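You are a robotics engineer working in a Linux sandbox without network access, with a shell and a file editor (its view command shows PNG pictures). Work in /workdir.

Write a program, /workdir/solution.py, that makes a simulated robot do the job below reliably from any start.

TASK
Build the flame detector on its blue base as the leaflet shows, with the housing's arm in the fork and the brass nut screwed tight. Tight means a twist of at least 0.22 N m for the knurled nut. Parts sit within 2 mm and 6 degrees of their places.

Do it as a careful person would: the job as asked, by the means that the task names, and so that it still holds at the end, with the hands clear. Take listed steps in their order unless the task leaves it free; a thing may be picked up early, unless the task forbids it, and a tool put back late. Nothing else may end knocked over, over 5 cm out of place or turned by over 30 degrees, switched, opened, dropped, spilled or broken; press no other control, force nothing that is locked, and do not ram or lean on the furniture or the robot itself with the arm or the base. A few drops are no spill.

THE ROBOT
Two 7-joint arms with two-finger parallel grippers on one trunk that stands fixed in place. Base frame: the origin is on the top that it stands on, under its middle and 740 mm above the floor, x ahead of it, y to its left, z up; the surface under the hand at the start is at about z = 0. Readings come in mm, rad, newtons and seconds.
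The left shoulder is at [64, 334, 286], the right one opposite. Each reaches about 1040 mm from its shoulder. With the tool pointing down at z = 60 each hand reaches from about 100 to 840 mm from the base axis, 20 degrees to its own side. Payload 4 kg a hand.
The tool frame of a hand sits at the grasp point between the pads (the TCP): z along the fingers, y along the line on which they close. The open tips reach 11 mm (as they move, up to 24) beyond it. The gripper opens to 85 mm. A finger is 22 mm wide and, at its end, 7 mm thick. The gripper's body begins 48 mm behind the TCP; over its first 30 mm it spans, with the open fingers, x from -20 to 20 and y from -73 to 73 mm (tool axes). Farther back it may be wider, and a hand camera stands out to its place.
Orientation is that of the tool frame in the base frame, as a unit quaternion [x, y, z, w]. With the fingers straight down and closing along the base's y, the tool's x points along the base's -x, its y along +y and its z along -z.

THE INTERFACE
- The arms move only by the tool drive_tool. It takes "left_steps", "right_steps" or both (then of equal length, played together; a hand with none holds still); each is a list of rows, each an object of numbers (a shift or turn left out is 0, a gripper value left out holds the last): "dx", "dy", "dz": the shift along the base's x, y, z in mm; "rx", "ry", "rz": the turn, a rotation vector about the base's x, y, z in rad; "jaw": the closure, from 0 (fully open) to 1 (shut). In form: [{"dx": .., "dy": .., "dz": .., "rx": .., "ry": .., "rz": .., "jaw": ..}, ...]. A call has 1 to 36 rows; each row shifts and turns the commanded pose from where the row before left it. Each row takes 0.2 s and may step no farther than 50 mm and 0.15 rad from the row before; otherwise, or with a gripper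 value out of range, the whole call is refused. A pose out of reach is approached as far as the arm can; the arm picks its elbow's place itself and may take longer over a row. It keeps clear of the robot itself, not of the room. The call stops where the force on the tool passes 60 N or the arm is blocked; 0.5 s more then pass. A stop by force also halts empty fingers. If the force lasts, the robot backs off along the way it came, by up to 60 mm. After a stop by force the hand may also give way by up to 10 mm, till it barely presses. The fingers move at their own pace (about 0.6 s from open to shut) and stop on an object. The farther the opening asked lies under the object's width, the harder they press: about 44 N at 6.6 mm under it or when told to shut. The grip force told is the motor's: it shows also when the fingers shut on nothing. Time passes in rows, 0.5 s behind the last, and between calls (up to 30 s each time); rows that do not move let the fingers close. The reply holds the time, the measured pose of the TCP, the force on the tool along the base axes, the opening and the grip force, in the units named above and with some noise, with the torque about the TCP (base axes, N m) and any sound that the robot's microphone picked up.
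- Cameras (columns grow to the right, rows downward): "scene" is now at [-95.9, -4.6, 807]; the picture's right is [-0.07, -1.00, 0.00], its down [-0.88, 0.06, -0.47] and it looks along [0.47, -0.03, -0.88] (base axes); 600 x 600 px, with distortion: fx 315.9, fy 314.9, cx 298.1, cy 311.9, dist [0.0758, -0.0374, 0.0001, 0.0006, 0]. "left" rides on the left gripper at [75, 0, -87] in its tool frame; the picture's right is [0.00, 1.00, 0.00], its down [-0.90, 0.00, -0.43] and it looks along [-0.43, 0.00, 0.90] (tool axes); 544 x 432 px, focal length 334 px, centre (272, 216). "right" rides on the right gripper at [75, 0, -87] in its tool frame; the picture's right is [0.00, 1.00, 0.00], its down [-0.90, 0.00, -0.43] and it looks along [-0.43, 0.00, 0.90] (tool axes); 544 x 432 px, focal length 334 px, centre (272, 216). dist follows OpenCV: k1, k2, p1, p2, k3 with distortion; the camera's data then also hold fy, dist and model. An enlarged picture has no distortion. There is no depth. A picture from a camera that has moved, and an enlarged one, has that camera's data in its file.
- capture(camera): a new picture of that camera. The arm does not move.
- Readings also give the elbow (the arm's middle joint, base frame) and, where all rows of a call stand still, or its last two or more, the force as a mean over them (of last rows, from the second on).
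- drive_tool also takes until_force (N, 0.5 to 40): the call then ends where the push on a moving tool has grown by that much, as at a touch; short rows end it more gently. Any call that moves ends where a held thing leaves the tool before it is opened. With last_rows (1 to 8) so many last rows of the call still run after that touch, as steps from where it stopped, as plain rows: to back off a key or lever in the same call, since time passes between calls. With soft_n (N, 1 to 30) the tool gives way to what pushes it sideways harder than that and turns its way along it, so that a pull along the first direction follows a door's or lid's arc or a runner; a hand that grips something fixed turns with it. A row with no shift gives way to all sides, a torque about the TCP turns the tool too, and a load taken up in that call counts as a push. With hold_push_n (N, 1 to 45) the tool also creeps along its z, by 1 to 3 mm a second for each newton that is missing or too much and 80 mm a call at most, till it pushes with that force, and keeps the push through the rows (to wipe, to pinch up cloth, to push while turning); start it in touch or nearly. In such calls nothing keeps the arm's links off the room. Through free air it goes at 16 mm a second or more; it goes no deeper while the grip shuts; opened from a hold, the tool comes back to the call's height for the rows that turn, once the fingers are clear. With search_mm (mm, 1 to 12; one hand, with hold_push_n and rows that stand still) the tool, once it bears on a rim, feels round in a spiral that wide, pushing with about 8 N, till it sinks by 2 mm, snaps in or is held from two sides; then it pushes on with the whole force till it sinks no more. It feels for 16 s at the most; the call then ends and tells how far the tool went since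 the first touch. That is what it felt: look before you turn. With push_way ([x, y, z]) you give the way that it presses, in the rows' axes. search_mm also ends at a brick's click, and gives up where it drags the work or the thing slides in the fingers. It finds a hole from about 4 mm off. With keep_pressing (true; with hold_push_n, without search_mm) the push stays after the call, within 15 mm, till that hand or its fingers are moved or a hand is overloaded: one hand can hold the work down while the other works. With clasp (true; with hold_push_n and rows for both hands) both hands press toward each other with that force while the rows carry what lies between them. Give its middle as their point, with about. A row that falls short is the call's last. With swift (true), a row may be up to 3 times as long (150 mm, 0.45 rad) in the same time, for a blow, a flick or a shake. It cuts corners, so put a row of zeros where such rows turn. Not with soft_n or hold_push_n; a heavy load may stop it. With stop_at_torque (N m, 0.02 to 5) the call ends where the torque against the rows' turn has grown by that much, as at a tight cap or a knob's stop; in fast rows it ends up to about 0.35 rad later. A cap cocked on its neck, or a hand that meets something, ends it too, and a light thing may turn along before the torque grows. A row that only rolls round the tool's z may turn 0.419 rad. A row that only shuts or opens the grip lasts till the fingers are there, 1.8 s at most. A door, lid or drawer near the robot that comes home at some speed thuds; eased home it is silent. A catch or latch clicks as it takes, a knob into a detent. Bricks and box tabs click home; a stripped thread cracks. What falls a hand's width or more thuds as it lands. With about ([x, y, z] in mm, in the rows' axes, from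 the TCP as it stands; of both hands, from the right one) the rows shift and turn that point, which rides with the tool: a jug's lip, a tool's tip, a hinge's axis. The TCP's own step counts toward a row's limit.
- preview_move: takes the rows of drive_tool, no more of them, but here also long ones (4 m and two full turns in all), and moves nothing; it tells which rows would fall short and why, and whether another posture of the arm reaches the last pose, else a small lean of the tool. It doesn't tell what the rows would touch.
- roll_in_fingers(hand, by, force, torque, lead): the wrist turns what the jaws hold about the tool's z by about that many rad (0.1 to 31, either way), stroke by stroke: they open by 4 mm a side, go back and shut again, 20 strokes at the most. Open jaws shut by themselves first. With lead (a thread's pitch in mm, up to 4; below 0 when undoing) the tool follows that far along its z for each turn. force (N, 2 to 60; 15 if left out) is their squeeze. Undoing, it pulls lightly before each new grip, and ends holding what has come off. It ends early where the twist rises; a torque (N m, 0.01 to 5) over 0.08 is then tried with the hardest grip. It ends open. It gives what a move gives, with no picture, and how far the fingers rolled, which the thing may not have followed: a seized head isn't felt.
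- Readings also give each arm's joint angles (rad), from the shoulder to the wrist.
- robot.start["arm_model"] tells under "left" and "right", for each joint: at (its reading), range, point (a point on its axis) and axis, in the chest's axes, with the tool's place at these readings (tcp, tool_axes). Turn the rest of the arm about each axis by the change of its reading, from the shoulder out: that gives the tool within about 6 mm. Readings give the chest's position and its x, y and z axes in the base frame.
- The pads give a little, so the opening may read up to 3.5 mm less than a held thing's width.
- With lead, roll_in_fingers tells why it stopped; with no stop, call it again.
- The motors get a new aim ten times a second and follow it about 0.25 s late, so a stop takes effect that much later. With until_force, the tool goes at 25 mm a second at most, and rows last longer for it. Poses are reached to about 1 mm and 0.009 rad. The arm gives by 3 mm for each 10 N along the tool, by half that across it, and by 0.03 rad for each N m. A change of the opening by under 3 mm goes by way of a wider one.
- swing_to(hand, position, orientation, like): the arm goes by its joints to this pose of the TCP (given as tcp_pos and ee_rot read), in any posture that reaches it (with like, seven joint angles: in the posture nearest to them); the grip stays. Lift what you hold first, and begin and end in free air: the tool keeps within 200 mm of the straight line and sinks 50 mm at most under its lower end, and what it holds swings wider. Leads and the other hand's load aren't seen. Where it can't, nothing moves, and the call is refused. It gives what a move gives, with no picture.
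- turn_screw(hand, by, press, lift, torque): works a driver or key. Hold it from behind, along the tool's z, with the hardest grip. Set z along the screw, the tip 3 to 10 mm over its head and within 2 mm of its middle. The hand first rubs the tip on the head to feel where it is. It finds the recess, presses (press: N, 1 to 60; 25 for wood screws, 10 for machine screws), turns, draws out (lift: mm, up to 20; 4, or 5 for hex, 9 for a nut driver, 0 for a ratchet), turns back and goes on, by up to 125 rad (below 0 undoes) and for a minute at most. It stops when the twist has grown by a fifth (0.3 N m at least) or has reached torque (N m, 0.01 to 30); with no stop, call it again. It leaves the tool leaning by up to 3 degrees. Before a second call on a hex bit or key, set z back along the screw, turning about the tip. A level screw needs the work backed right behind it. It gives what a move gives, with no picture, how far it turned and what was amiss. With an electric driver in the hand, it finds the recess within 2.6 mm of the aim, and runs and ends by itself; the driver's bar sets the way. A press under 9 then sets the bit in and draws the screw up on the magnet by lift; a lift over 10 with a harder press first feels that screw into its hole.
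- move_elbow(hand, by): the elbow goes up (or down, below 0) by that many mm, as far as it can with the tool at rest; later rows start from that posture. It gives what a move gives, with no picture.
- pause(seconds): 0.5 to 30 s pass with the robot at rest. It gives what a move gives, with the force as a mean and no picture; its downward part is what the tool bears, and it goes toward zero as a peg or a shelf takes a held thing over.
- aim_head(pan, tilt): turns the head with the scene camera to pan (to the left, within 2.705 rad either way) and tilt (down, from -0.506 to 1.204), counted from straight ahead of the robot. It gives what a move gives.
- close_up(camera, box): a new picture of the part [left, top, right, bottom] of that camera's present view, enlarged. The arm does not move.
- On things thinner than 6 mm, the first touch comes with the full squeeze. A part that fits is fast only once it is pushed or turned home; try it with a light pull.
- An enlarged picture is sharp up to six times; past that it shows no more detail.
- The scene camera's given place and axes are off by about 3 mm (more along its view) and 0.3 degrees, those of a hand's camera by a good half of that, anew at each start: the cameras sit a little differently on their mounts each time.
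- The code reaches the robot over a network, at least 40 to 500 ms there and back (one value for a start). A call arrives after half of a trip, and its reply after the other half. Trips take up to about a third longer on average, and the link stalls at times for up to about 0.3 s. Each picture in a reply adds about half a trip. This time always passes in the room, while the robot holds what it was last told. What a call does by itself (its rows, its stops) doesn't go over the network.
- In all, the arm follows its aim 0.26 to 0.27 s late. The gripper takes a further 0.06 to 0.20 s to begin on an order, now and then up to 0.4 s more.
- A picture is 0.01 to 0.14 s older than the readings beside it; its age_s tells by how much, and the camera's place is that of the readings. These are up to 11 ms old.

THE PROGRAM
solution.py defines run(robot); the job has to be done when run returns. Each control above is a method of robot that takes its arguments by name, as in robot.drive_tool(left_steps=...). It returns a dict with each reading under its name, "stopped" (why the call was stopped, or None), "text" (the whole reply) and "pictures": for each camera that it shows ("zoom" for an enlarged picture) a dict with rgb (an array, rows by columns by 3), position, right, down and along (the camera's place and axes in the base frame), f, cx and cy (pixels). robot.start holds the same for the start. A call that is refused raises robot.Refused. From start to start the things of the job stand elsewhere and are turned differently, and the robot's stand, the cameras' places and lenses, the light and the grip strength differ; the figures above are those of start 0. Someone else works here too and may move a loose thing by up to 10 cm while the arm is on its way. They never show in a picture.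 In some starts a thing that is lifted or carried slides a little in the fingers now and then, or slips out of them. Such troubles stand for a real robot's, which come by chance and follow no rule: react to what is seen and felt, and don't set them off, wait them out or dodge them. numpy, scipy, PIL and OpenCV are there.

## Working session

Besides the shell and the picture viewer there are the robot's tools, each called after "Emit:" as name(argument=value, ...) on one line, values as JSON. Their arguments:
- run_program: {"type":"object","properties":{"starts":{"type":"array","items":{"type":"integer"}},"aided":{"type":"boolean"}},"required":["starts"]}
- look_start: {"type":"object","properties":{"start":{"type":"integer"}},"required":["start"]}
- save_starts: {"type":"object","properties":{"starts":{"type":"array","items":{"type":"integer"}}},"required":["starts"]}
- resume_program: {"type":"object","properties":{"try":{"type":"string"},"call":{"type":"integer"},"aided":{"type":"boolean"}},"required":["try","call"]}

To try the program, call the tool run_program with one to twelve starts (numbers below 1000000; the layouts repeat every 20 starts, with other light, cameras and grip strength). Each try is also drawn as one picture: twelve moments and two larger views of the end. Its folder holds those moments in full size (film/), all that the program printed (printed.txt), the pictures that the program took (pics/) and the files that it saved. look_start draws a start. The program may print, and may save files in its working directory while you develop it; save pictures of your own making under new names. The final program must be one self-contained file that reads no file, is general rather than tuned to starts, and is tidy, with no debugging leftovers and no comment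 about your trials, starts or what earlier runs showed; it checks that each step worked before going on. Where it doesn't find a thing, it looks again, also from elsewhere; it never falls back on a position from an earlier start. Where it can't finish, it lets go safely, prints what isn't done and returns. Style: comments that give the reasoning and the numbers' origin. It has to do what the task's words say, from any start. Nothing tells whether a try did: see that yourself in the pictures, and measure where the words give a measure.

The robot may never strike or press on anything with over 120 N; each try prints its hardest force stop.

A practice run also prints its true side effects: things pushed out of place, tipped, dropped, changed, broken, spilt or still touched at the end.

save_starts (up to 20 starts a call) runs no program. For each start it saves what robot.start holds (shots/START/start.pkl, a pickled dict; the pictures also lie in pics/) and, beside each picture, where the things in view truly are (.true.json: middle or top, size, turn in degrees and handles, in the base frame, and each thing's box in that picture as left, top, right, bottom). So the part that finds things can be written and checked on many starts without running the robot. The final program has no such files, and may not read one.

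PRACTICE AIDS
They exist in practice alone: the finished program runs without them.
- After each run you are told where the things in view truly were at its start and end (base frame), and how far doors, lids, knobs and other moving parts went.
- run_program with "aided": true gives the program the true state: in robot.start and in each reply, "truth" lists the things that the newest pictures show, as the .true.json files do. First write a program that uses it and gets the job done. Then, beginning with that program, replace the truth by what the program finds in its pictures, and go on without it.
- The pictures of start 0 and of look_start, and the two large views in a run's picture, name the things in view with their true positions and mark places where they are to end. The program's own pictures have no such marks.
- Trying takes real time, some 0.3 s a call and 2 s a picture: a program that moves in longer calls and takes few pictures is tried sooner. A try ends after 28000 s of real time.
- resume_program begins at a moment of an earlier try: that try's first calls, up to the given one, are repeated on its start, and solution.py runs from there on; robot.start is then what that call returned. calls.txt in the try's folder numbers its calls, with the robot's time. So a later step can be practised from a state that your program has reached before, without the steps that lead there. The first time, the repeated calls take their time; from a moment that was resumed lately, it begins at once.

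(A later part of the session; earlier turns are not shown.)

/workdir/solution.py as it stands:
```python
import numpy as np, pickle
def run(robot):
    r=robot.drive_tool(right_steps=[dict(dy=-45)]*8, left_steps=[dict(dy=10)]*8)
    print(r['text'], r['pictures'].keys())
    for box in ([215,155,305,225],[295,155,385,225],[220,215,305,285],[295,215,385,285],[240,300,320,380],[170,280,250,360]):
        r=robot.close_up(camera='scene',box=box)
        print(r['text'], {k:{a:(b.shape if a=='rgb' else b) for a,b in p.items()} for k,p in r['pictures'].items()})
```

```bash
cd /workdir; ls -R runs/002_start0; cat runs/002_start0/calls.txt; head -30 runs/002_start0/printed.txt; python3 -c "
from PIL import Image
import glob
fs=sorted(glob.glob('runs/002_start0/pics/*zoom.png'))
W=Image.new('RGB',(1200,1200))
for i,f in enumerate(fs[:4]):
    W.paste(Image.open(f),((i%2)*600,(i//2)*600))
W.save('m.png')
W=Image.new('RGB',(1200,600))
for i,f in enumerate(fs[4:]):
    W.paste(Image.open(f),((i%2)*600,(i//2)*600))
W.save('m2.png')
"
```

```text
runs/002_start0:
calls.txt
film
film.png
pics
printed.txt
solution.py

runs/002_start0/film:
00_0s.png
01_0s.png
02_0s.png
03_5s.png
04_5s.png
05_5s.png
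06_5s.png
07_5s.png
08_5s.png
09_5s.png
10_5s.png
11_5s.png

runs/002_start0/pics:
000_left.json
000_left.png
000_right.json
000_right.png
000_scene.json
000_scene.png
002_zoom.json
002_zoom.png
003_zoom.json
003_zoom.png
004_zoom.json
004_zoom.png
005_zoom.json
005_zoom.png
006_zoom.json
006_zoom.png
007_zoom.json
007_zoom.png
1 4.1 s drive_tool
2 4.2 s close_up
3 4.4 s close_up
4 4.6 s close_up
5 4.7 s close_up
6 4.9 s close_up
7 5.1 s close_up
t: 4.1
left_tcp_pos: [473.5, 466.7, 267.2]
left_ee_rot: [0.0, 1.0, 0.0, 0.0]
left_ft_force: [0.1, 0.3, 0.9]
left_ft_torque: [-0.03, -0.04, 0.04]
left_opening: 85.3
left_gripper_force: 0.1
left_joint angles: [0.466, 0.562, 1.271, 1.604, -0.545, 1.384, -2.276]
left_elbow: [271.3, 234.8, 639.0]
right_tcp_pos: [377.1, -361.7, 284.8]
right_ee_rot: [-0.001, 1.0, 0.001, 0.0]
right_ft_force: [0.3, -0.3, -0.2]
right_ft_torque: [-0.01, -0.03, 0.01]
right_opening: 85.4
right_gripper_force: 0.1
right_joint angles: [-1.089, 0.171, -1.119, 1.85, 0.162, 1.218, 3.063]
right_elbow: [82.6, -393.6, 702.5]
left joints allow a turn about the tool's z of: [5.934, -1.222]
right joints allow a turn about the tool's z of: [6.283, -1.222]
chest position: [0.2, 0.0, 285.6]
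chest axes: [[1.0, 0.0, 0.0], [0.0, 1.0, 0.0], [0.0, 0.0, 1.0]]
head pan, tilt: [-0.072, 1.084] dict_keys([])
6.73 times; it has an f, cx and cy of its own {'zoom': {'position': array([-96. ,  -4.5, 807. ]), 'right': array([-0.0711, -0.9975,  0.    ]), 'down': array([-0.8814,  0.0628, -0.4682]), 'along': array([ 0.467 , -0.0333, -0.8836]), 'f': 2125.9, 'cx': 553.9, 'cy': 1111.8, 'age_s': 0.04, 'rgb': (600, 600, 3)}}
6.74 times; it has an f, cx and cy of its own {'zoom': {'position': array([-95.9,  -4.5, 807. ]), 'right': array([-0.0711, -0.9975,  0.    ]), 'down': array([-0.8814,  0.0628, -0.4682]), 'along': array([ 0.467 , -0.0333, -0.8836]), 'f': 2127.9, 'cx': 21.0, 'cy': 1112.3, 'age_s': 0.043, 'rgb': (600, 600, 3)}}
7.09 times; it has an f, cx and cy of its own {'zoom': {'position': array([-95.9,  -4.5, 807. ]), 'right': array([-0.0711, -0.9975,  0.    ]), 'down': array([-0.8814,  0.0628, -0.4682]), 'along': array([ 0.467 , -0.0333, -0.8836]), 'f': 2239.7, 'cx': 550.9, 'cy': 737.4, 'age_s': 0.047, 'rgb': (600, 600, 3)}}
6.70 times; it has an f, cx and cy of its own {'zoom': {'position': array([-95.9,  -4.5, 807. ]), 'right': array([-0.0711, -0.9975,  0.    ]), 'down': array([-0.8814,  0.0628, -0.4682]), 'along': array([ 0.467 , -0.0333, -0.8836]), 'f': 2118.1, 'cx': 20.9, 'cy': 713.6, 'age_s': 0.05, 'rgb': (600, 600, 3)}}
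7.50 times; it has an f, cx and cy of its own {'zoom': {'position': array([-95.9,  -4.5, 807. ]), 'right': array([-0.0711, -0.9975,  0.    ]), 'down': array([-0.8814,  0.0628, -0.4682]), 'along': array([ 0.467 , -0.0333, -0.8836]), 'f': 2368.7, 'cx': 435.1, 'cy': 89.4, 'age_s': 0.044, 'rgb': (600, 600, 3)}}
7.50 times; it has an f, cx and cy of its own {'zoom': {'position': array([-95.9,  -4.5, 807. ]), 'right': array([-0.0711, -0.9975,  0.    ]), 'down': array([-0.8814,  0.0628, -0.4682]), 'along': array([ 0.467 , -0.0333, -0.8836]), 'f': 2368.7, 'cx': 954.9, 'cy': 239.4, 'age_s': 0.037, 'rgb': (600, 600, 3)}}
```

View /workdir/m.png

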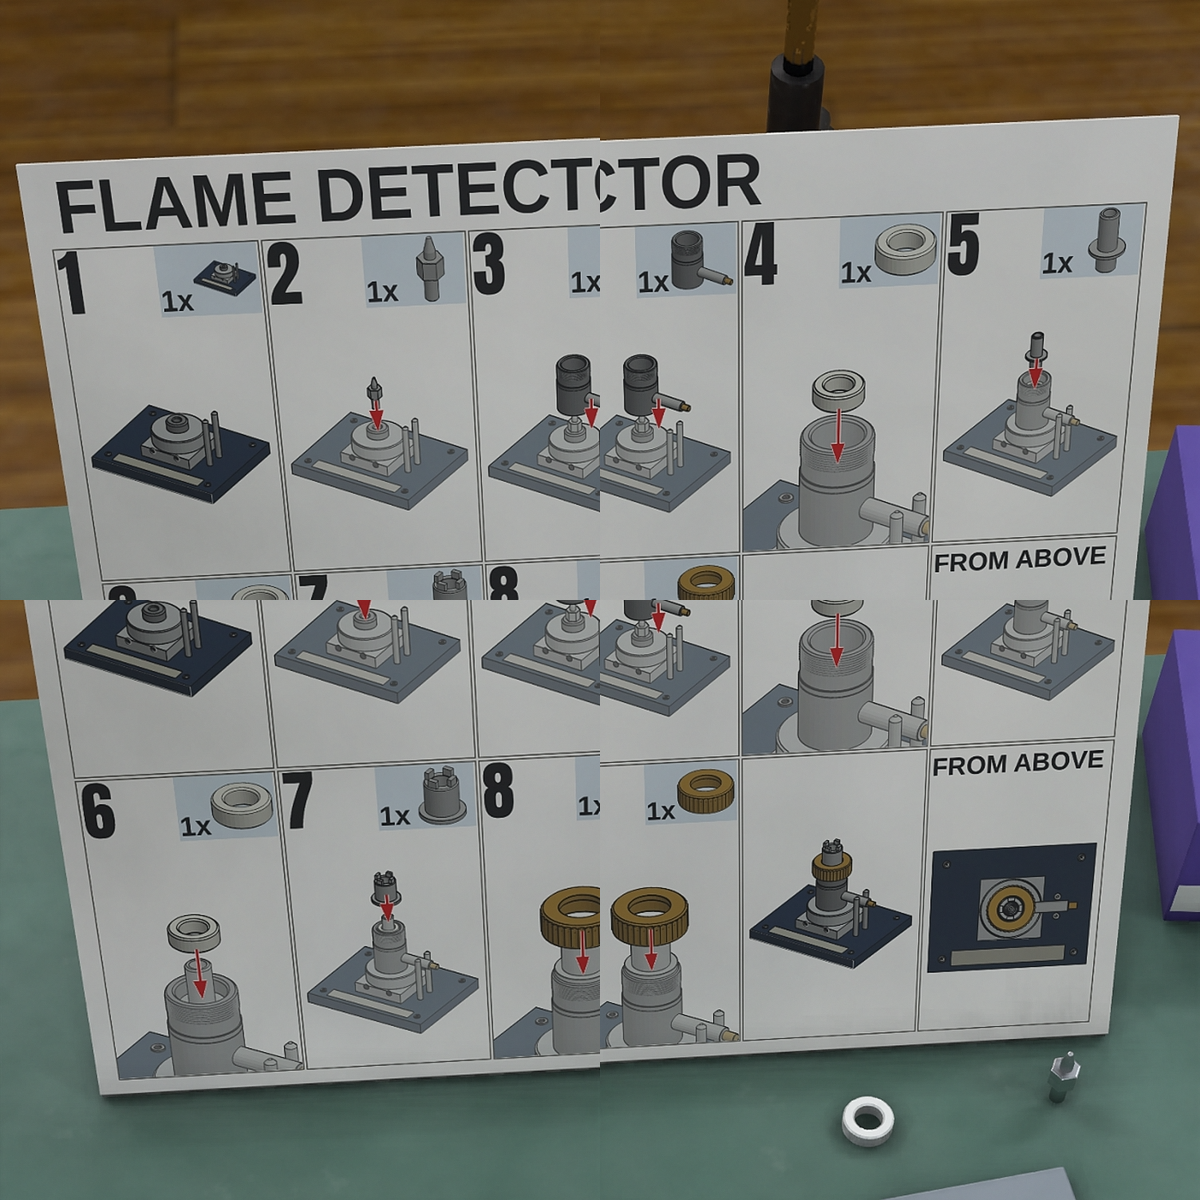

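View /workdir/m2.png

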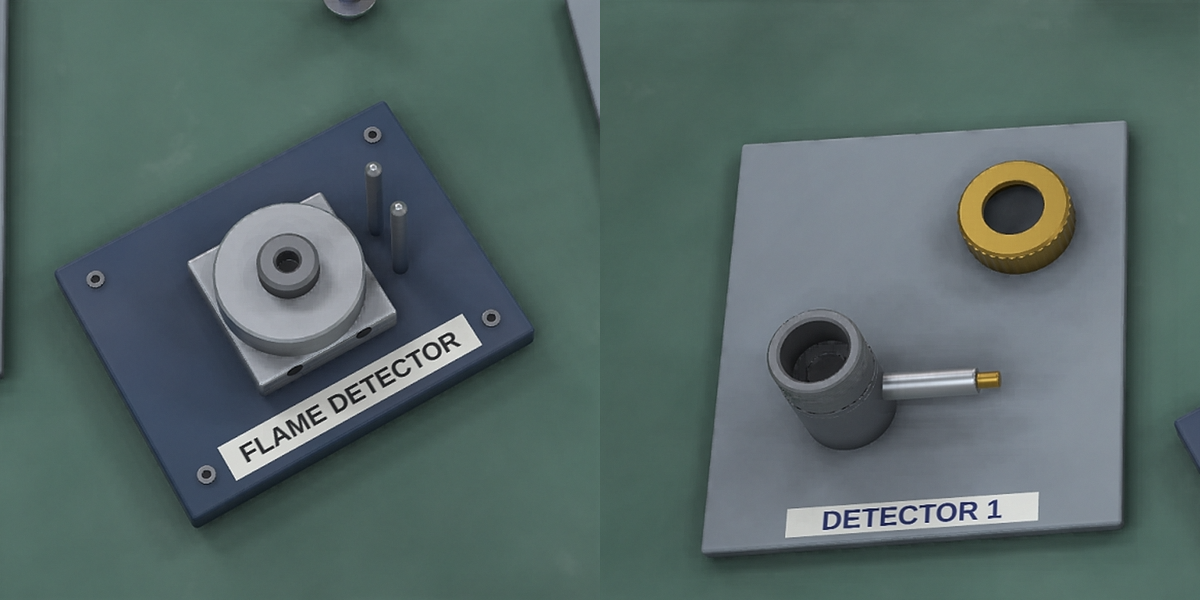

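View /workdir/runs/002_start0/film.png

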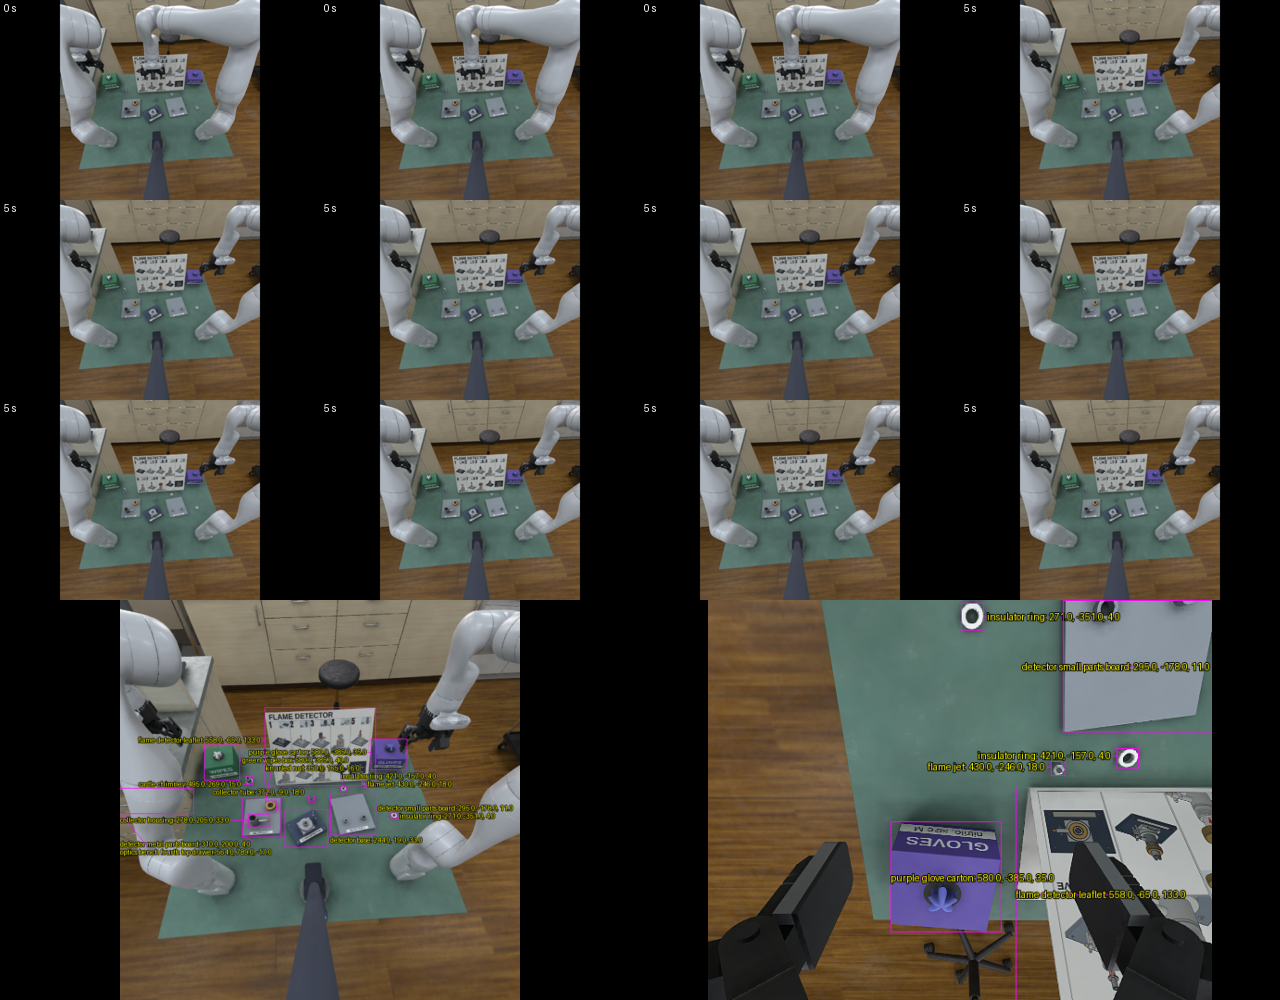

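```bash
mkdir -p /workdir/dev && cd /workdir && cat > dev/lib0.py <<'EOF'
import numpy as np, pickle, json, cv2
from scipy.spatial.transform import Rotation as Rot
R0=np.diag([-1.,1,-1])
CAM_T=np.array([75.,0,-87]); 
def rz(a): return Rot.from_rotvec([0,0,a]).as_matrix()
def ry(a): return Rot.from_rotvec([0,a,0]).as_matrix()
def down(yaw=0,pitch=0): return rz(yaw)@ry(-pitch)@R0
class Bot:
    def __init__(s,robot):
        s.r=robot; s.last=robot.start; s.n=0; s.log=[]; s.truth=robot.start.get('truth')
    def call(s,name,**k):
        r=getattr(s.r,name)(**k); s.n+=1
        if 'left_tcp_pos' in r: s.last=r
        if r.get('stopped'): print('STOP',s.n,name,r['stopped'])
        if r.get('truth'): s.truth=r['truth']
        return r
    def pos(s,h): return np.array(s.last[h+'_tcp_pos'])
    def rot(s,h): return Rot.from_quat(s.last[h+'_ee_rot']).as_matrix()
    def move(s,h,p=None,R=None,jaw=None,step=40,astep=.14,**k):
        d=np.zeros(3) if p is None else np.array(p,float)-s.pos(h)
        w=np.zeros(3) if R is None else Rot.from_matrix(R@s.rot(h).T).as_rotvec()
        n=int(max(1,np.ceil(np.linalg.norm(d)/step),np.ceil(np.linalg.norm(w)/astep)))
        row=dict(zip(('dx','dy','dz','rx','ry','rz'),map(float,np.r_[d,w]/n)))
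        if jaw is not None: row['jaw']=jaw
        while n>0:
            r=s.call('drive_tool',**{h+'_steps':[row]*min(n,36)},**k); n-=36
        return r
    def cam(s,h):
        R=s.rot(h); return s.pos(h)+R@CAM_T, R@np.array([[0,1,0],[-.9034,0,-.4288],[-.4288,0,.9034]]).T
    def zoom(s,h,P,half,tag=''):
        c,A=s.cam(h); q=A.T@(np.array(P,float)-c); u=272+334*q[0]/q[2]; v=216+334*q[1]/q[2]; w=334*half/q[2]
        box=[max(0,u-w*1.26),max(0,v-w),min(544,u+w*1.26),min(432,v+w)]
        r=s.call('close_up',camera=h,box=[float(x) for x in box])
        print(s.n,tag,h,np.round(box),r['text'][:200].replace('\n',' | '))
        return r['pictures']['zoom']
    def view(s,h,P,yaw,pitch,dist):
        R=down(yaw,pitch); a=R@np.array([-.4288,0,.9034])
        return np.array(P,float)-a*dist-R@CAM_T,R
    def show(s,h,tag=''):
        l=s.last; print(s.n,tag,'t',l['t'],l[h+'_tcp_pos'],np.round(Rot.from_matrix(s.rot(h)@R0.T).as_rotvec(),3),'F',l[h+'_ft_force'],'T',l[h+'_ft_torque'],'open',l[h+'_opening'],l[h+'_gripper_force'],l.get('stopped'))
EOF
cat dev/lib0.py - > solution.py <<'EOF'
def run(robot):
    b=Bot(robot)
    print(robot.start['truth'][:2])
    b.move('right',[300,-300,300])
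    h='right'
    for name,P,half in (('jet',[430,-246,18],25),('ring',[421,-157,4],20),('tube',[372,-9,18],25),('base',[244,19,33],80)):
        for yaw,pitch,dist in ((0,-.44,230),(0.9,.6,270)):
            if name!='base' and pitch<0: yaw=0; pitch=-0.1
            p,R=b.view(h,P,yaw,pitch,dist)
            b.move(h,[*b.pos(h)[:2],200]); b.move(h,[*p[:2],200],R); b.move(h,p,R); b.show(h,name); print(np.round(p,1))
            b.zoom(h,P,half,name)
            if name=='base': b.zoom(h,[244,19,40],30,name)
    b.move(h,[*b.pos(h)[:2],200]);b.move(h,[250,-300,250],down())
    h='left'
    b.move(h,[300,350,300])
    for name,P,half in (('hous',[278,205,33],45),('nut',[350,165,16],28),('chim',[495,269,15],25)):
        for yaw,pitch,dist in ((0,-.44,230),(-0.3 if name=='hous' else -0.9,.6,270)):
            if name!='hous' and pitch<0: yaw=0; pitch=-0.1
            p,R=b.view(h,P,yaw,pitch,dist)
            b.move(h,[*b.pos(h)[:2],200]); b.move(h,[*p[:2],200],R); b.move(h,p,R); b.show(h,name); print(np.round(p,1))
            b.zoom(h,P,half,name)
    print(b.truth)
    import sys,os; print(os.getcwd(), os.listdir('.'), os.path.exists('/workdir/dev'), os.cpu_count())
EOF
cat > dev/mont.py <<'EOF'
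import sys
from PIL import Image, ImageDraw
out,cols,w=sys.argv[1],int(sys.argv[2]),int(sys.argv[3]); fs=sys.argv[4:]
ims=[Image.open(f).convert('RGB') for f in fs]
ims=[im.resize((w,int(im.height*w/im.width)),Image.LANCZOS) for im in ims]
h=max(im.height for im in ims)
W=Image.new('RGB',(cols*w,h*((len(ims)+cols-1)//cols)))
for i,(f,im) in enumerate(zip(fs,ims)):
    ImageDraw.Draw(im).text((3,3),'/'.join(f.split('/')[-3::2])[-30:],fill=(255,255,0))
    W.paste(im,((i%cols)*w,(i//cols)*h))
W.save(out)
EOF
```

```text
(no output)
```

Emit:
run_program(starts=[0], aided=true)

```text
start 0: the program ran to its end; ended at 74 s after 62 calls; force stops 0; side effects: none; picture: runs/003_start0/film.png
truly, at the start (base frame, mm): detector base middle [244.0, 19.0, 33.0], turned -64.0 degrees; flame jet middle [430.0, -246.0, 18.0], turned 5.0 degrees; collector housing middle [278.0, 205.0, 33.0], turned -90.0 degrees; insulator ring middle [271.0, -351.0, 4.0], turned -82.0 degrees; collector tube middle [372.0, -9.0, 18.0], turned -6.0 degrees; insulator ring middle [421.0, -157.0, 4.0], turned -43.0 degrees; castle chimney middle [495.0, 269.0, 15.0], turned -117.0 degrees; knurled nut middle [350.0, 165.0, 16.0], turned -90.0 degrees; green wipes box middle [580.0, 385.0, 40.0], turned -82.0 degrees; flame detector leaflet middle [558.0, -65.0, 133.0], turned -90.0 degrees; detector small parts board middle [295.0, -178.0, 11.0], turned -82.0 degrees; detector metal parts board middle [310.0, 200.0, 4.0], turned -90.0 degrees
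truly, at the end (base frame, mm): detector base middle [244.0, 19.0, 33.0], turned -64.0 degrees; flame jet middle [430.0, -246.0, 18.0], turned 5.0 degrees; collector housing middle [278.0, 205.0, 33.0], turned -90.0 degrees; insulator ring middle [271.0, -351.0, 4.0], turned -82.0 degrees; collector tube middle [372.0, -9.0, 18.0], turned -6.0 degrees; insulator ring middle [421.0, -157.0, 4.0], turned -43.0 degrees; castle chimney middle [495.0, 269.0, 15.0], turned -117.0 degrees; knurled nut middle [350.0, 165.0, 16.0], turned -90.0 degrees; green wipes box middle [580.0, 385.0, 40.0], turned -82.0 degrees; detector metal parts board middle [310.0, 200.0, 4.0], turned -90.0 degrees; detector small parts board middle [295.0, -178.0, 11.0], turned -82.0 degrees; purple glove carton middle [580.0, -385.0, 35.0], turned -96.0 degrees; flame detector leaflet middle [558.0, -65.0, 133.0], turned -90.0 degrees
 open 85.3 0.0 None
[274.  260.8 122.5]
54 nut left [224. 131. 303. 194.] 6.87 times; it has an f, cx and cy of its own
57 chim t 67.8 [482.8, 269.8, 138.0] [ 0.     0.1   -0.002] F [0.2, 1.0, 0.3] T [-0.06, 0.02, -0.01] open 85.3 0.1 None
[483.6 269.  137.5]
58 chim left [225. 181. 317. 253.] 5.97 times; it has an f, cx and cy of its own
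61 chim t 73.6 [419.6, 364.1, 122.0] [-0.269 -0.563 -0.869] F [-0.2, 0.1, 0.8] T [0.04, 0.0, 0.04] open 85.3 0.0 None
[419.  364.8 121.5]
62 chim left [232. 183. 310. 245.] 6.97 times; it has an f, cx and cy of its own
[{'name': 'detector base', 'centre': [244.0, 19.0, 33.0], 'size': [140.0, 110.0, 66.0], 'yaw': -64.0, 'tilt': 0, 'foot_top_z': [0.0, 66.0]}, {'name': 'flame jet', 'centre': [430.0, -246.0, 18.0], 'size': [12.0, 14.0, 35.0], 'yaw': 5.0, 'tilt': 0, 'foot_top_z': [0.0, 35.0]}, {'name': 'collector housing', 'centre': [278.0, 205.0, 33.0], 'size': [75.0, 34.0, 50.0], 'yaw': -90.0, 'tilt': 0, 'foot_top_z': [8.0, 58.0]}, {'name': 'insulator ring', 'centre': [271.0, -351.0, 4.0], 'size': [23.0, 23.0, 8.0], 'yaw': -82.0, 'tilt': 0, 'foot_top_z': [0.0, 8.0]}, {'name': 'collector tube', 'centre': [372.0, -9.0, 18.0], 'size': [22.0, 21.0, 36.0], 'yaw': -6.0, 'tilt': 0, 'foot_top_z': [0.0, 36.0]}, {'name': 'insulator ring', 'centre': [421.0, -157.0, 4.0], 'size': [23.0, 23.0, 8.0], 'yaw': -43.0, 'tilt': 0, 'foot_top_z': [0.0, 8.0]}, {'name': 'castle chimney', 'centre': [495.0, 269.0, 15.0], 'size': [30.0, 30.0, 29.0], 'yaw': -117.0, 'tilt': 0, 'foot_top_z': [0.0, 29.0]}, {'name': 'knurled nut', 'centre': [350.0, 165.0, 16.0], 'size': [42.0, 42.0, 15.0], 'yaw': -90.0, 'tilt': 0, 'foot_top_z': [8.0, 23.0]}, {'name': 'green wipes box', 'centre': [580.0, 385.0, 40.0], 'size': [120.0, 115.0, 80.0], 'yaw': -82.0, 'tilt': 0, 'foot_top_z': [0.0, 80.0]}, {'name': 'detector metal parts board', 'centre': [310.0, 200.0, 4.0], 'size': [150.0, 170.0, 8.0], 'yaw': -90.0, 'tilt': 0, 'foot_top_z': [0.0, 8.0]}, {'name': 'detector small parts board', 'centre': [295.0, -178.0, 11.0], 'size': [150.0, 170.0, 22.0], 'yaw': -82.0, 'tilt': 0, 'foot_top_z': [0.0, 22.0]}, {'name': 'purple glove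 carton', 'centre': [580.0, -385.0, 35.0], 'size': [130.0, 120.0, 70.0], 'yaw': -96.0, 'tilt': 0, 'foot_top_z': [0.0, 70.0]}, {'name': 'flame detector leaflet', 'centre': [558.0, -65.0, 133.0], 'size': [420.0, 193.0, 265.0], 'yaw': -90.0, 'tilt': 0, 'foot_top_z': [0.0, 265.0]}]
/workdir/runs/003_start0 ['.link', 'solution.py', 'printed.txt', 'pics'] True 2
```

```bash
cd /workdir; grep -v "^\[{" runs/003_start0/printed.txt | cut -c1-170 | head -40; python3 dev/mont.py m.png 3 544 $(ls runs/003_start0/pics/*zoom.png | head -9);  python3 dev/mont.py m2.png 3 544 $(ls runs/003_start0/pics/*zoom.png | tail -7)
```

```text
4 jet t 6.0 [417.7, -246.3, 140.0] [ 0.002  0.098 -0.002] F [-0.6, 0.0, -0.3] T [0.01, 0.04, 0.0] open 85.4 0.0 None
[ 418.6 -246.   140.5]
5 jet right [226. 181. 318. 253.] 5.94 times; it has an f, cx and cy of its own
8 jet t 11.5 [355.2, -340.6, 123.4] [ 0.271 -0.561  0.874] F [-0.5, -0.9, 0.6] T [-0.03, -0.03, -0.05] open 85.4 0.0 None
[ 354.  -341.8  124.5]
9 jet right [233. 184. 311. 247.] 6.93 times; it has an f, cx and cy of its own
12 ring t 16.3 [409.0, -157.1, 127.3] [0.004 0.102 0.006] F [0.8, -0.9, 0.9] T [0.02, 0.02, -0.01] open 85.4 0.0 None
[ 409.6 -157.   126.5]
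13 ring right [235. 188. 308. 246.] 7.46 times; it has an f, cx and cy of its own
16 ring t 22.2 [345.5, -252.2, 170.1] [ 0.274 -0.547  0.855] F [-0.4, -0.3, -0.3] T [0.0, -0.05, 0.0] open 85.4 0.0 None
[ 345.  -252.8  110.5]
17 ring right [243. 138. 300. 182.] 9.70 times; it has an f, cx and cy of its own
20 tube t 26.8 [360.5, -9.2, 140.6] [0.002 0.102 0.006] F [0.2, 0.0, -0.1] T [0.04, -0.02, -0.04] open 85.4 0.1 None
[360.6  -9.  140.5]
21 tube right [226. 180. 317. 253.] 5.95 times; it has an f, cx and cy of its own
24 tube t 31.4 [298.2, -101.8, 197.7] [ 0.264 -0.54   0.854] F [0.5, -0.4, 1.2] T [0.0, 0.03, -0.02] open 85.4 0.0 None
[ 296.  -104.8  124.5]
25 tube right [238. 121. 307. 176.] 7.90 times; it has an f, cx and cy of its own
28 base t 36.0 [274.7, 19.3, 152.1] [-0.002  0.441 -0.004] F [-0.2, 0.1, 0.0] T [0.02, 0.01, -0.05] open 85.4 0.1 None
[274.1  19.  152.3]
29 base right [125.  99. 418. 332.] 1.86 times; it has an f, cx and cy of its own
30 base right [215. 170. 329. 260.] 4.80 times; it has an f, cx and cy of its own
33 base t 41.0 [178.1, -66.4, 199.7] [ 0.245 -0.457  0.796] F [0.2, 0.7, -0.3] T [0.02, 0.01, -0.03] open 85.4 0.1 None
[168.  -76.8 139.5]
34 base right [161.  78. 389. 259.] 2.39 times; it has an f, cx and cy of its own
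35 base right [232. 140. 319. 209.] 6.27 times; it has an f, cx and cy of its own
41 hous t 49.8 [307.4, 206.3, 151.7] [-0.006  0.44   0.002] F [-0.3, 0.4, 0.4] T [0.0, 0.01, 0.01] open 85.3 0.0 None
[308.1 205.  152.3]
42 hous left [189. 151. 354. 282.] 3.29 times; it has an f, cx and cy of its own
45 hous t 53.9 [216.6, 226.6, 199.8] [-0.058 -0.197 -0.181] F [-0.1, 0.2, -0.4] T [0.02, 0.03, -0.02] open 85.3 0.0 None
[161.2 241.1 139.5]
46 hous left [201. 141. 335. 247.] 4.06 times; it has an f, cx and cy of its own
49 nut t 57.4 [337.1, 166.3, 137.6] [-0.002  0.098 -0.004] F [0.1, -0.5, 0.2] T [0.0, -0.04, 0.0] open 85.3 0.1 None
[338.6 165.  138.5]
50 nut left [219. 177. 322. 259.] 5.30 times; it has an f, cx and cy of its own
53 nut t 61.9 [293.0, 232.1, 198.4] [-0.19  -0.356 -0.614] F [0.7, 0.4, -0.5] T [0.02, -0.01, 0.0] open 85.3 0.0 None
[274.  260.8 122.5]
54 nut left [224. 131. 303. 194.] 6.87 times; it has an f, cx and cy of its own
57 chim t 67.8 [482.8, 269.8, 138.0] [ 0.     0.1   -0.002] F [0.2, 1.0, 0.3] T [-0.06, 0.02, -0.01] open 85.3 0.1 None
[483.6 269.  137.5]
```

View /workdir/m.png

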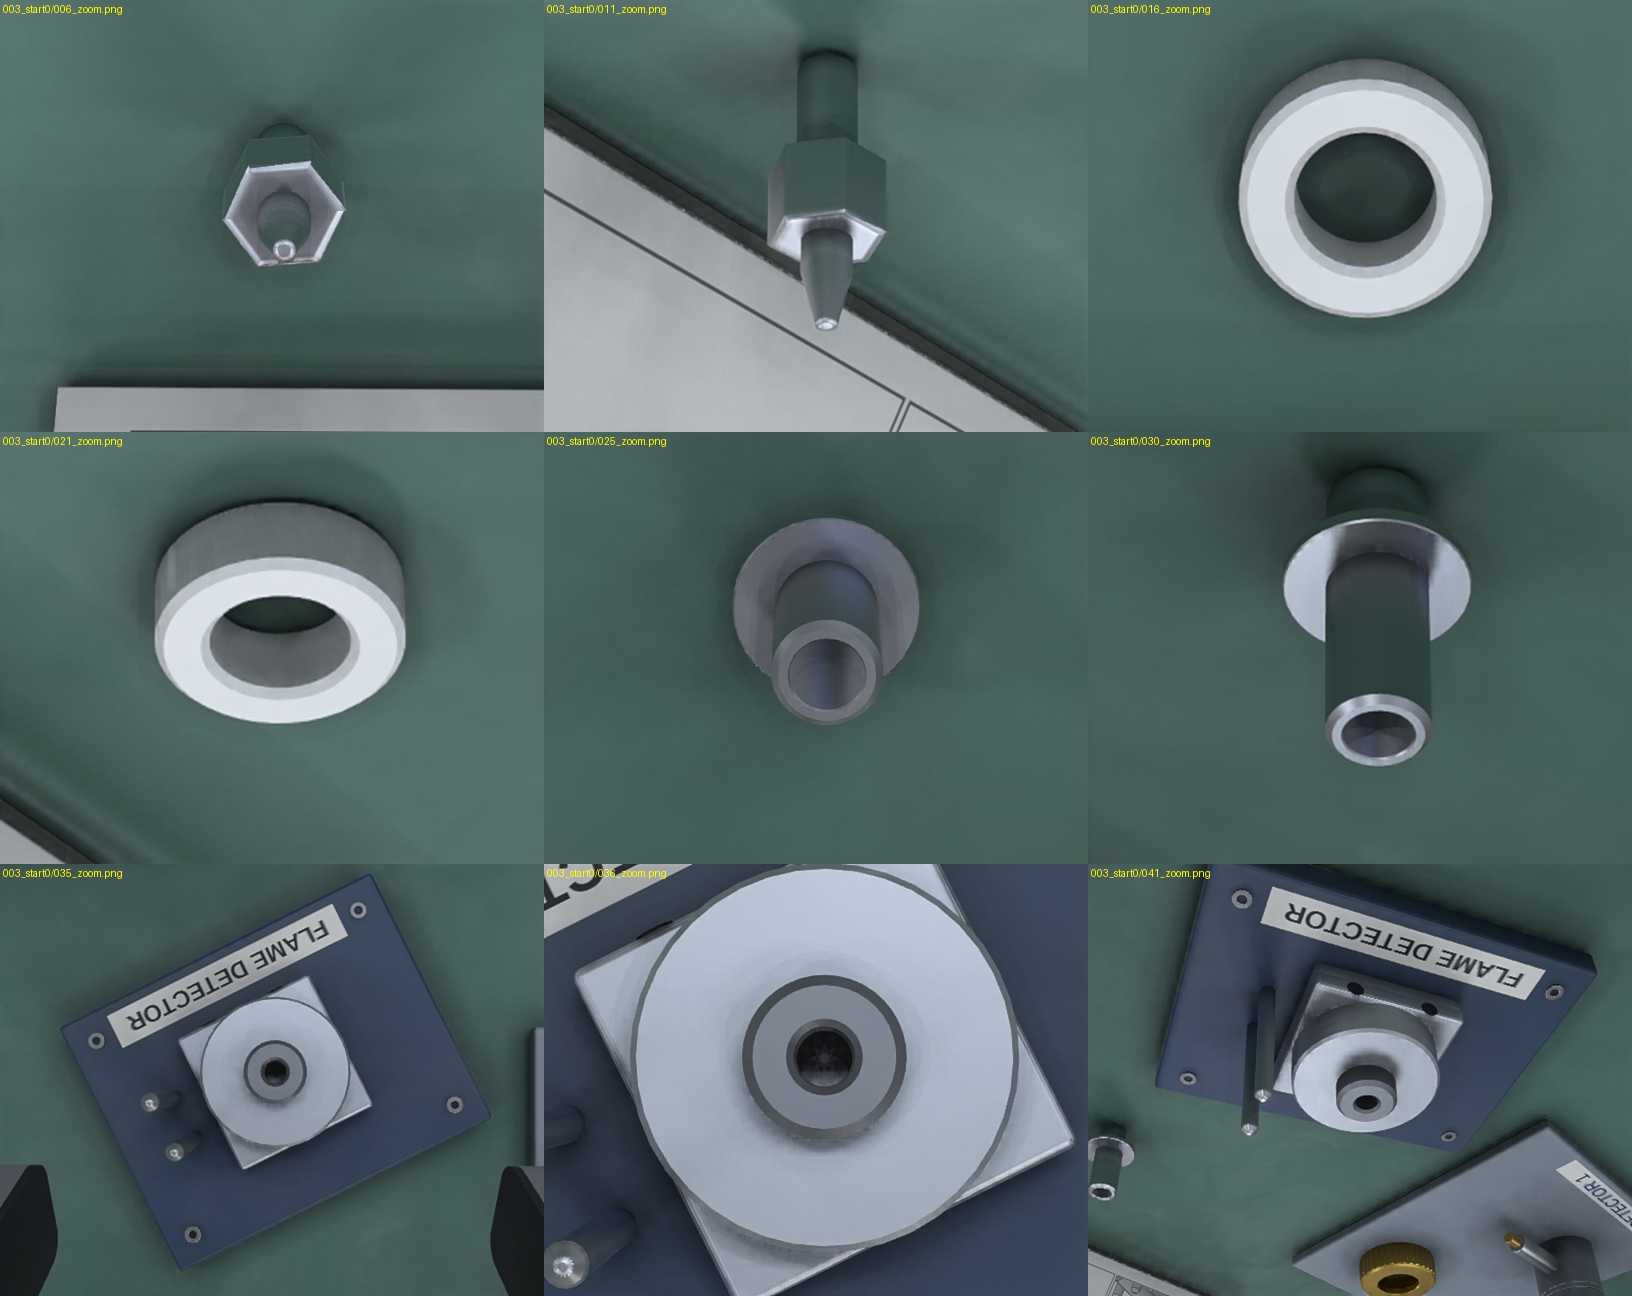

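View /workdir/m2.png

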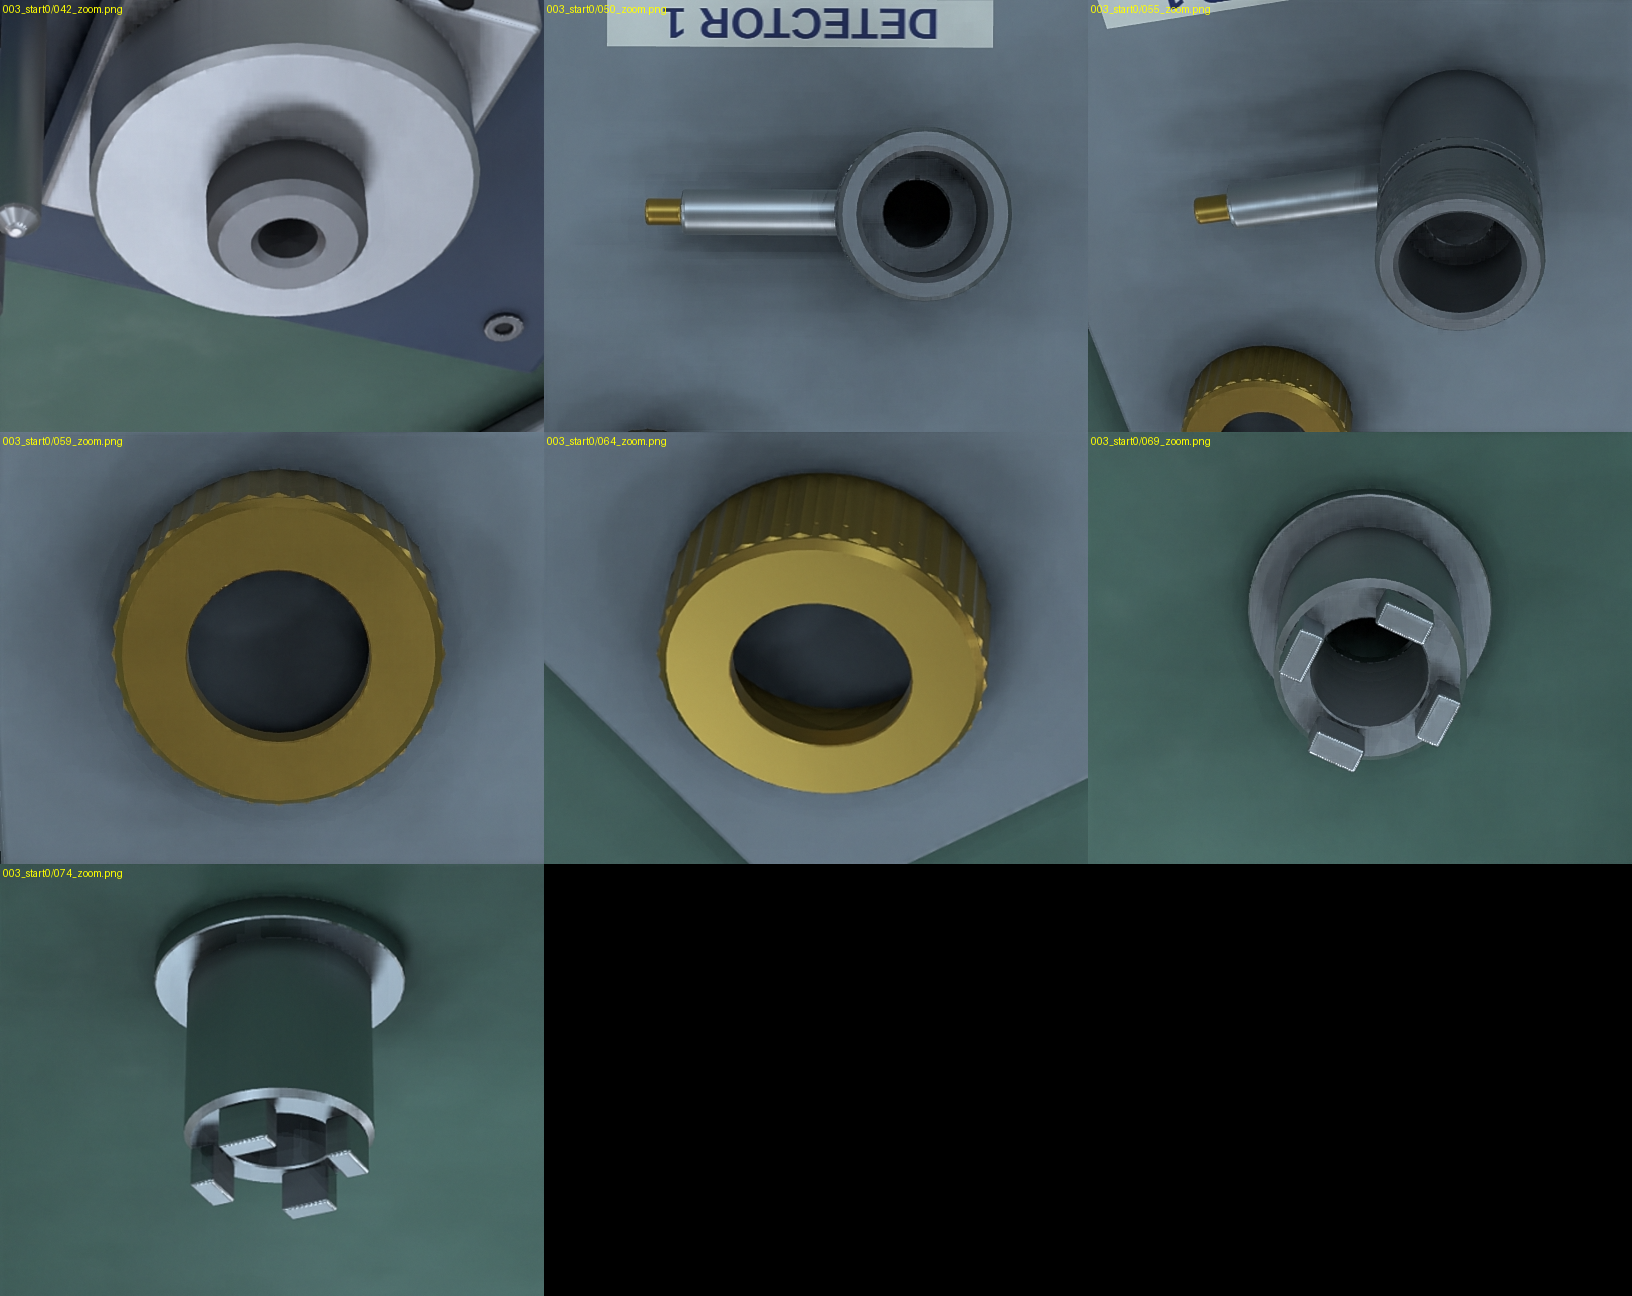

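```bash
cd /workdir; python3 -c "
import pickle,numpy as np
from scipy.spatial.transform import Rotation as Rot
np.set_printoptions(precision=4,suppress=True,linewidth=200)
for s in range(0,20,3):
    st=pickle.load(open(f'shots/{s}/start.pkl','rb'))
    for h in ('left','right'):
        p=st['pictures'][h]; R=Rot.from_quat(st[h+'_ee_rot']).as_matrix()
        print(s,h,R.T@(p['position']-st[h+'_tcp_pos']),R.T@p['along'],R.T@p['right'],p['f'],p['cx'],p['cy'],p['rgb'].shape, p.get('dist'))
    p=st['pictures']['scene']; print('   ',p['position'],p['f'],p['cx'],p['cy'],p['fy'],p['dist'],p['rgb'].shape)
"; cat runs/003_start0/pics/006_zoom.json; ls runs/003_start0/pics | head -20; sed -n 14,24p runs/003_start0/calls.txt
```

```text
0 left [ 75.    0.8 -87. ] [-0.4288  0.0008  0.9034] [ 0.0001  1.     -0.0008] 333.7 272.0 216.0 (432, 544, 3) None
0 right [ 75.101   -0.4498 -87.    ] [-0.4288  0.0004  0.9034] [-0.0017  1.     -0.0013] 333.7 272.0 216.0 (432, 544, 3) None
    [-95.9  -4.6 807. ] 315.9 298.1 311.9 314.9 [ 0.0758 -0.0374  0.0001  0.0006  0.    ] (600, 600, 3)
3 left [ 73.6  -0.6 -86.9] [-0.4304 -0.0011  0.9026] [-0.0002  1.      0.0011] 333.7 272.0 216.0 (432, 544, 3) None
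3 right [ 75.7   0.1 -87.3] [-0.4304 -0.001   0.9026] [-0.0003  1.      0.001 ] 333.7 272.0 216.0 (432, 544, 3) None
    [-97.7  -6.9 805.6] 296.0 298.1 311.9 295.0 [ 0.0758 -0.0374  0.0001  0.0006  0.    ] (600, 600, 3)
6 left [ 75.5   0.9 -87. ] [-0.4314  0.0009  0.9021] [ 0.0002  1.     -0.0009] 333.7 272.0 216.0 (432, 544, 3) None
6 right [ 75.   -0.5 -86.8] [-0.4312  0.0005  0.9022] [ 0.      1.     -0.0006] 333.7 272.0 216.0 (432, 544, 3) None
    [-96.    0.8 806.7] 306.5 298.1 311.9 305.6 [ 0.0758 -0.0374  0.0001  0.0006  0.    ] (600, 600, 3)
9 left [ 77.026    0.     -87.0542] [-0.4312 -0.0018  0.9023] [-0.0001  1.      0.002 ] 333.7 272.0 216.0 (432, 544, 3) None
9 right [ 74.3  -0.1 -86.9] [-0.4317 -0.0012  0.9021] [-0.0004  1.      0.0011] 333.7 272.0 216.0 (432, 544, 3) None
    [-96.   -8.9 807.3] 297.6 298.1 311.9 296.6 [ 0.0758 -0.0374  0.0001  0.0006  0.    ] (600, 600, 3)
12 left [ 74.4   1.1 -86.9] [-0.4305  0.      0.9026] [-0.0008  1.     -0.0005] 333.7 272.0 216.0 (432, 544, 3) None
12 right [ 75.4     -0.326  -87.0008] [-0.4306 -0.0008  0.9026] [-0.0005  1.      0.0007] 333.7 272.0 216.0 (432, 544, 3) None
    [-101.2    0.3  802.1] 304.4 298.1 311.9 303.5 [ 0.0758 -0.0374  0.0001  0.0006  0.    ] (600, 600, 3)
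15 left [ 74.1009  -0.3518 -87.    ] [-0.4306  0.0008  0.9025] [-0.0008  1.     -0.0013] 333.7 272.0 216.0 (432, 544, 3) None
15 right [ 75.4262  -0.1262 -86.9515] [-0.4299  0.0006  0.9029] [ 0.0008  1.     -0.0002] 333.7 272.0 216.0 (432, 544, 3) None
    [-93.5  -8.1 809.7] 308.9 298.1 311.9 307.9 [ 0.0758 -0.0374  0.0001  0.0006  0.    ] (600, 600, 3)
18 left [ 76.1262  -1.3    -86.9524] [-0.4288 -0.0013  0.9034] [0.0009 1.     0.0019] 333.7 272.0 216.0 (432, 544, 3) None
18 right [ 74.4   0.6 -86.6] [-0.4293 -0.0008  0.9032] [0.0007 1.     0.0013] 333.7 272.0 216.0 (432, 544, 3) None
    [-95.8  -0.9 806.9] 298.8 298.1 311.9 297.8 [ 0.0758 -0.0374  0.0001  0.0006  0.    ] (600, 600, 3)
{"position": [351.3, -247.0, 233.7], "right": [0.0017, 1.0, 0.0022], "down": [0.9406, -0.0023, 0.3396], "along": [0.3396, 0.0015, -0.9406], "f": 1981.9, "cx": 271.4, "cy": 209.8, "age_s": 0.02}000_left.json
000_left.png
000_right.json
000_right.png
000_scene.json
000_scene.png
006_zoom.json
006_zoom.png
011_zoom.json
011_zoom.png
016_zoom.json
016_zoom.png
021_zoom.json
021_zoom.png
025_zoom.json
025_zoom.png
030_zoom.json
030_zoom.png
035_zoom.json
035_zoom.png
14 17.5 s drive_tool
15 19.7 s drive_tool
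16 22.2 s drive_tool
17 22.3 s close_up
18 23.2 s drive_tool
19 25.8 s drive_tool
20 26.8 s drive_tool
21 26.9 s close_up
22 28.0 s drive_tool
23 30.4 s drive_tool
24 31.4 s drive_tool
```

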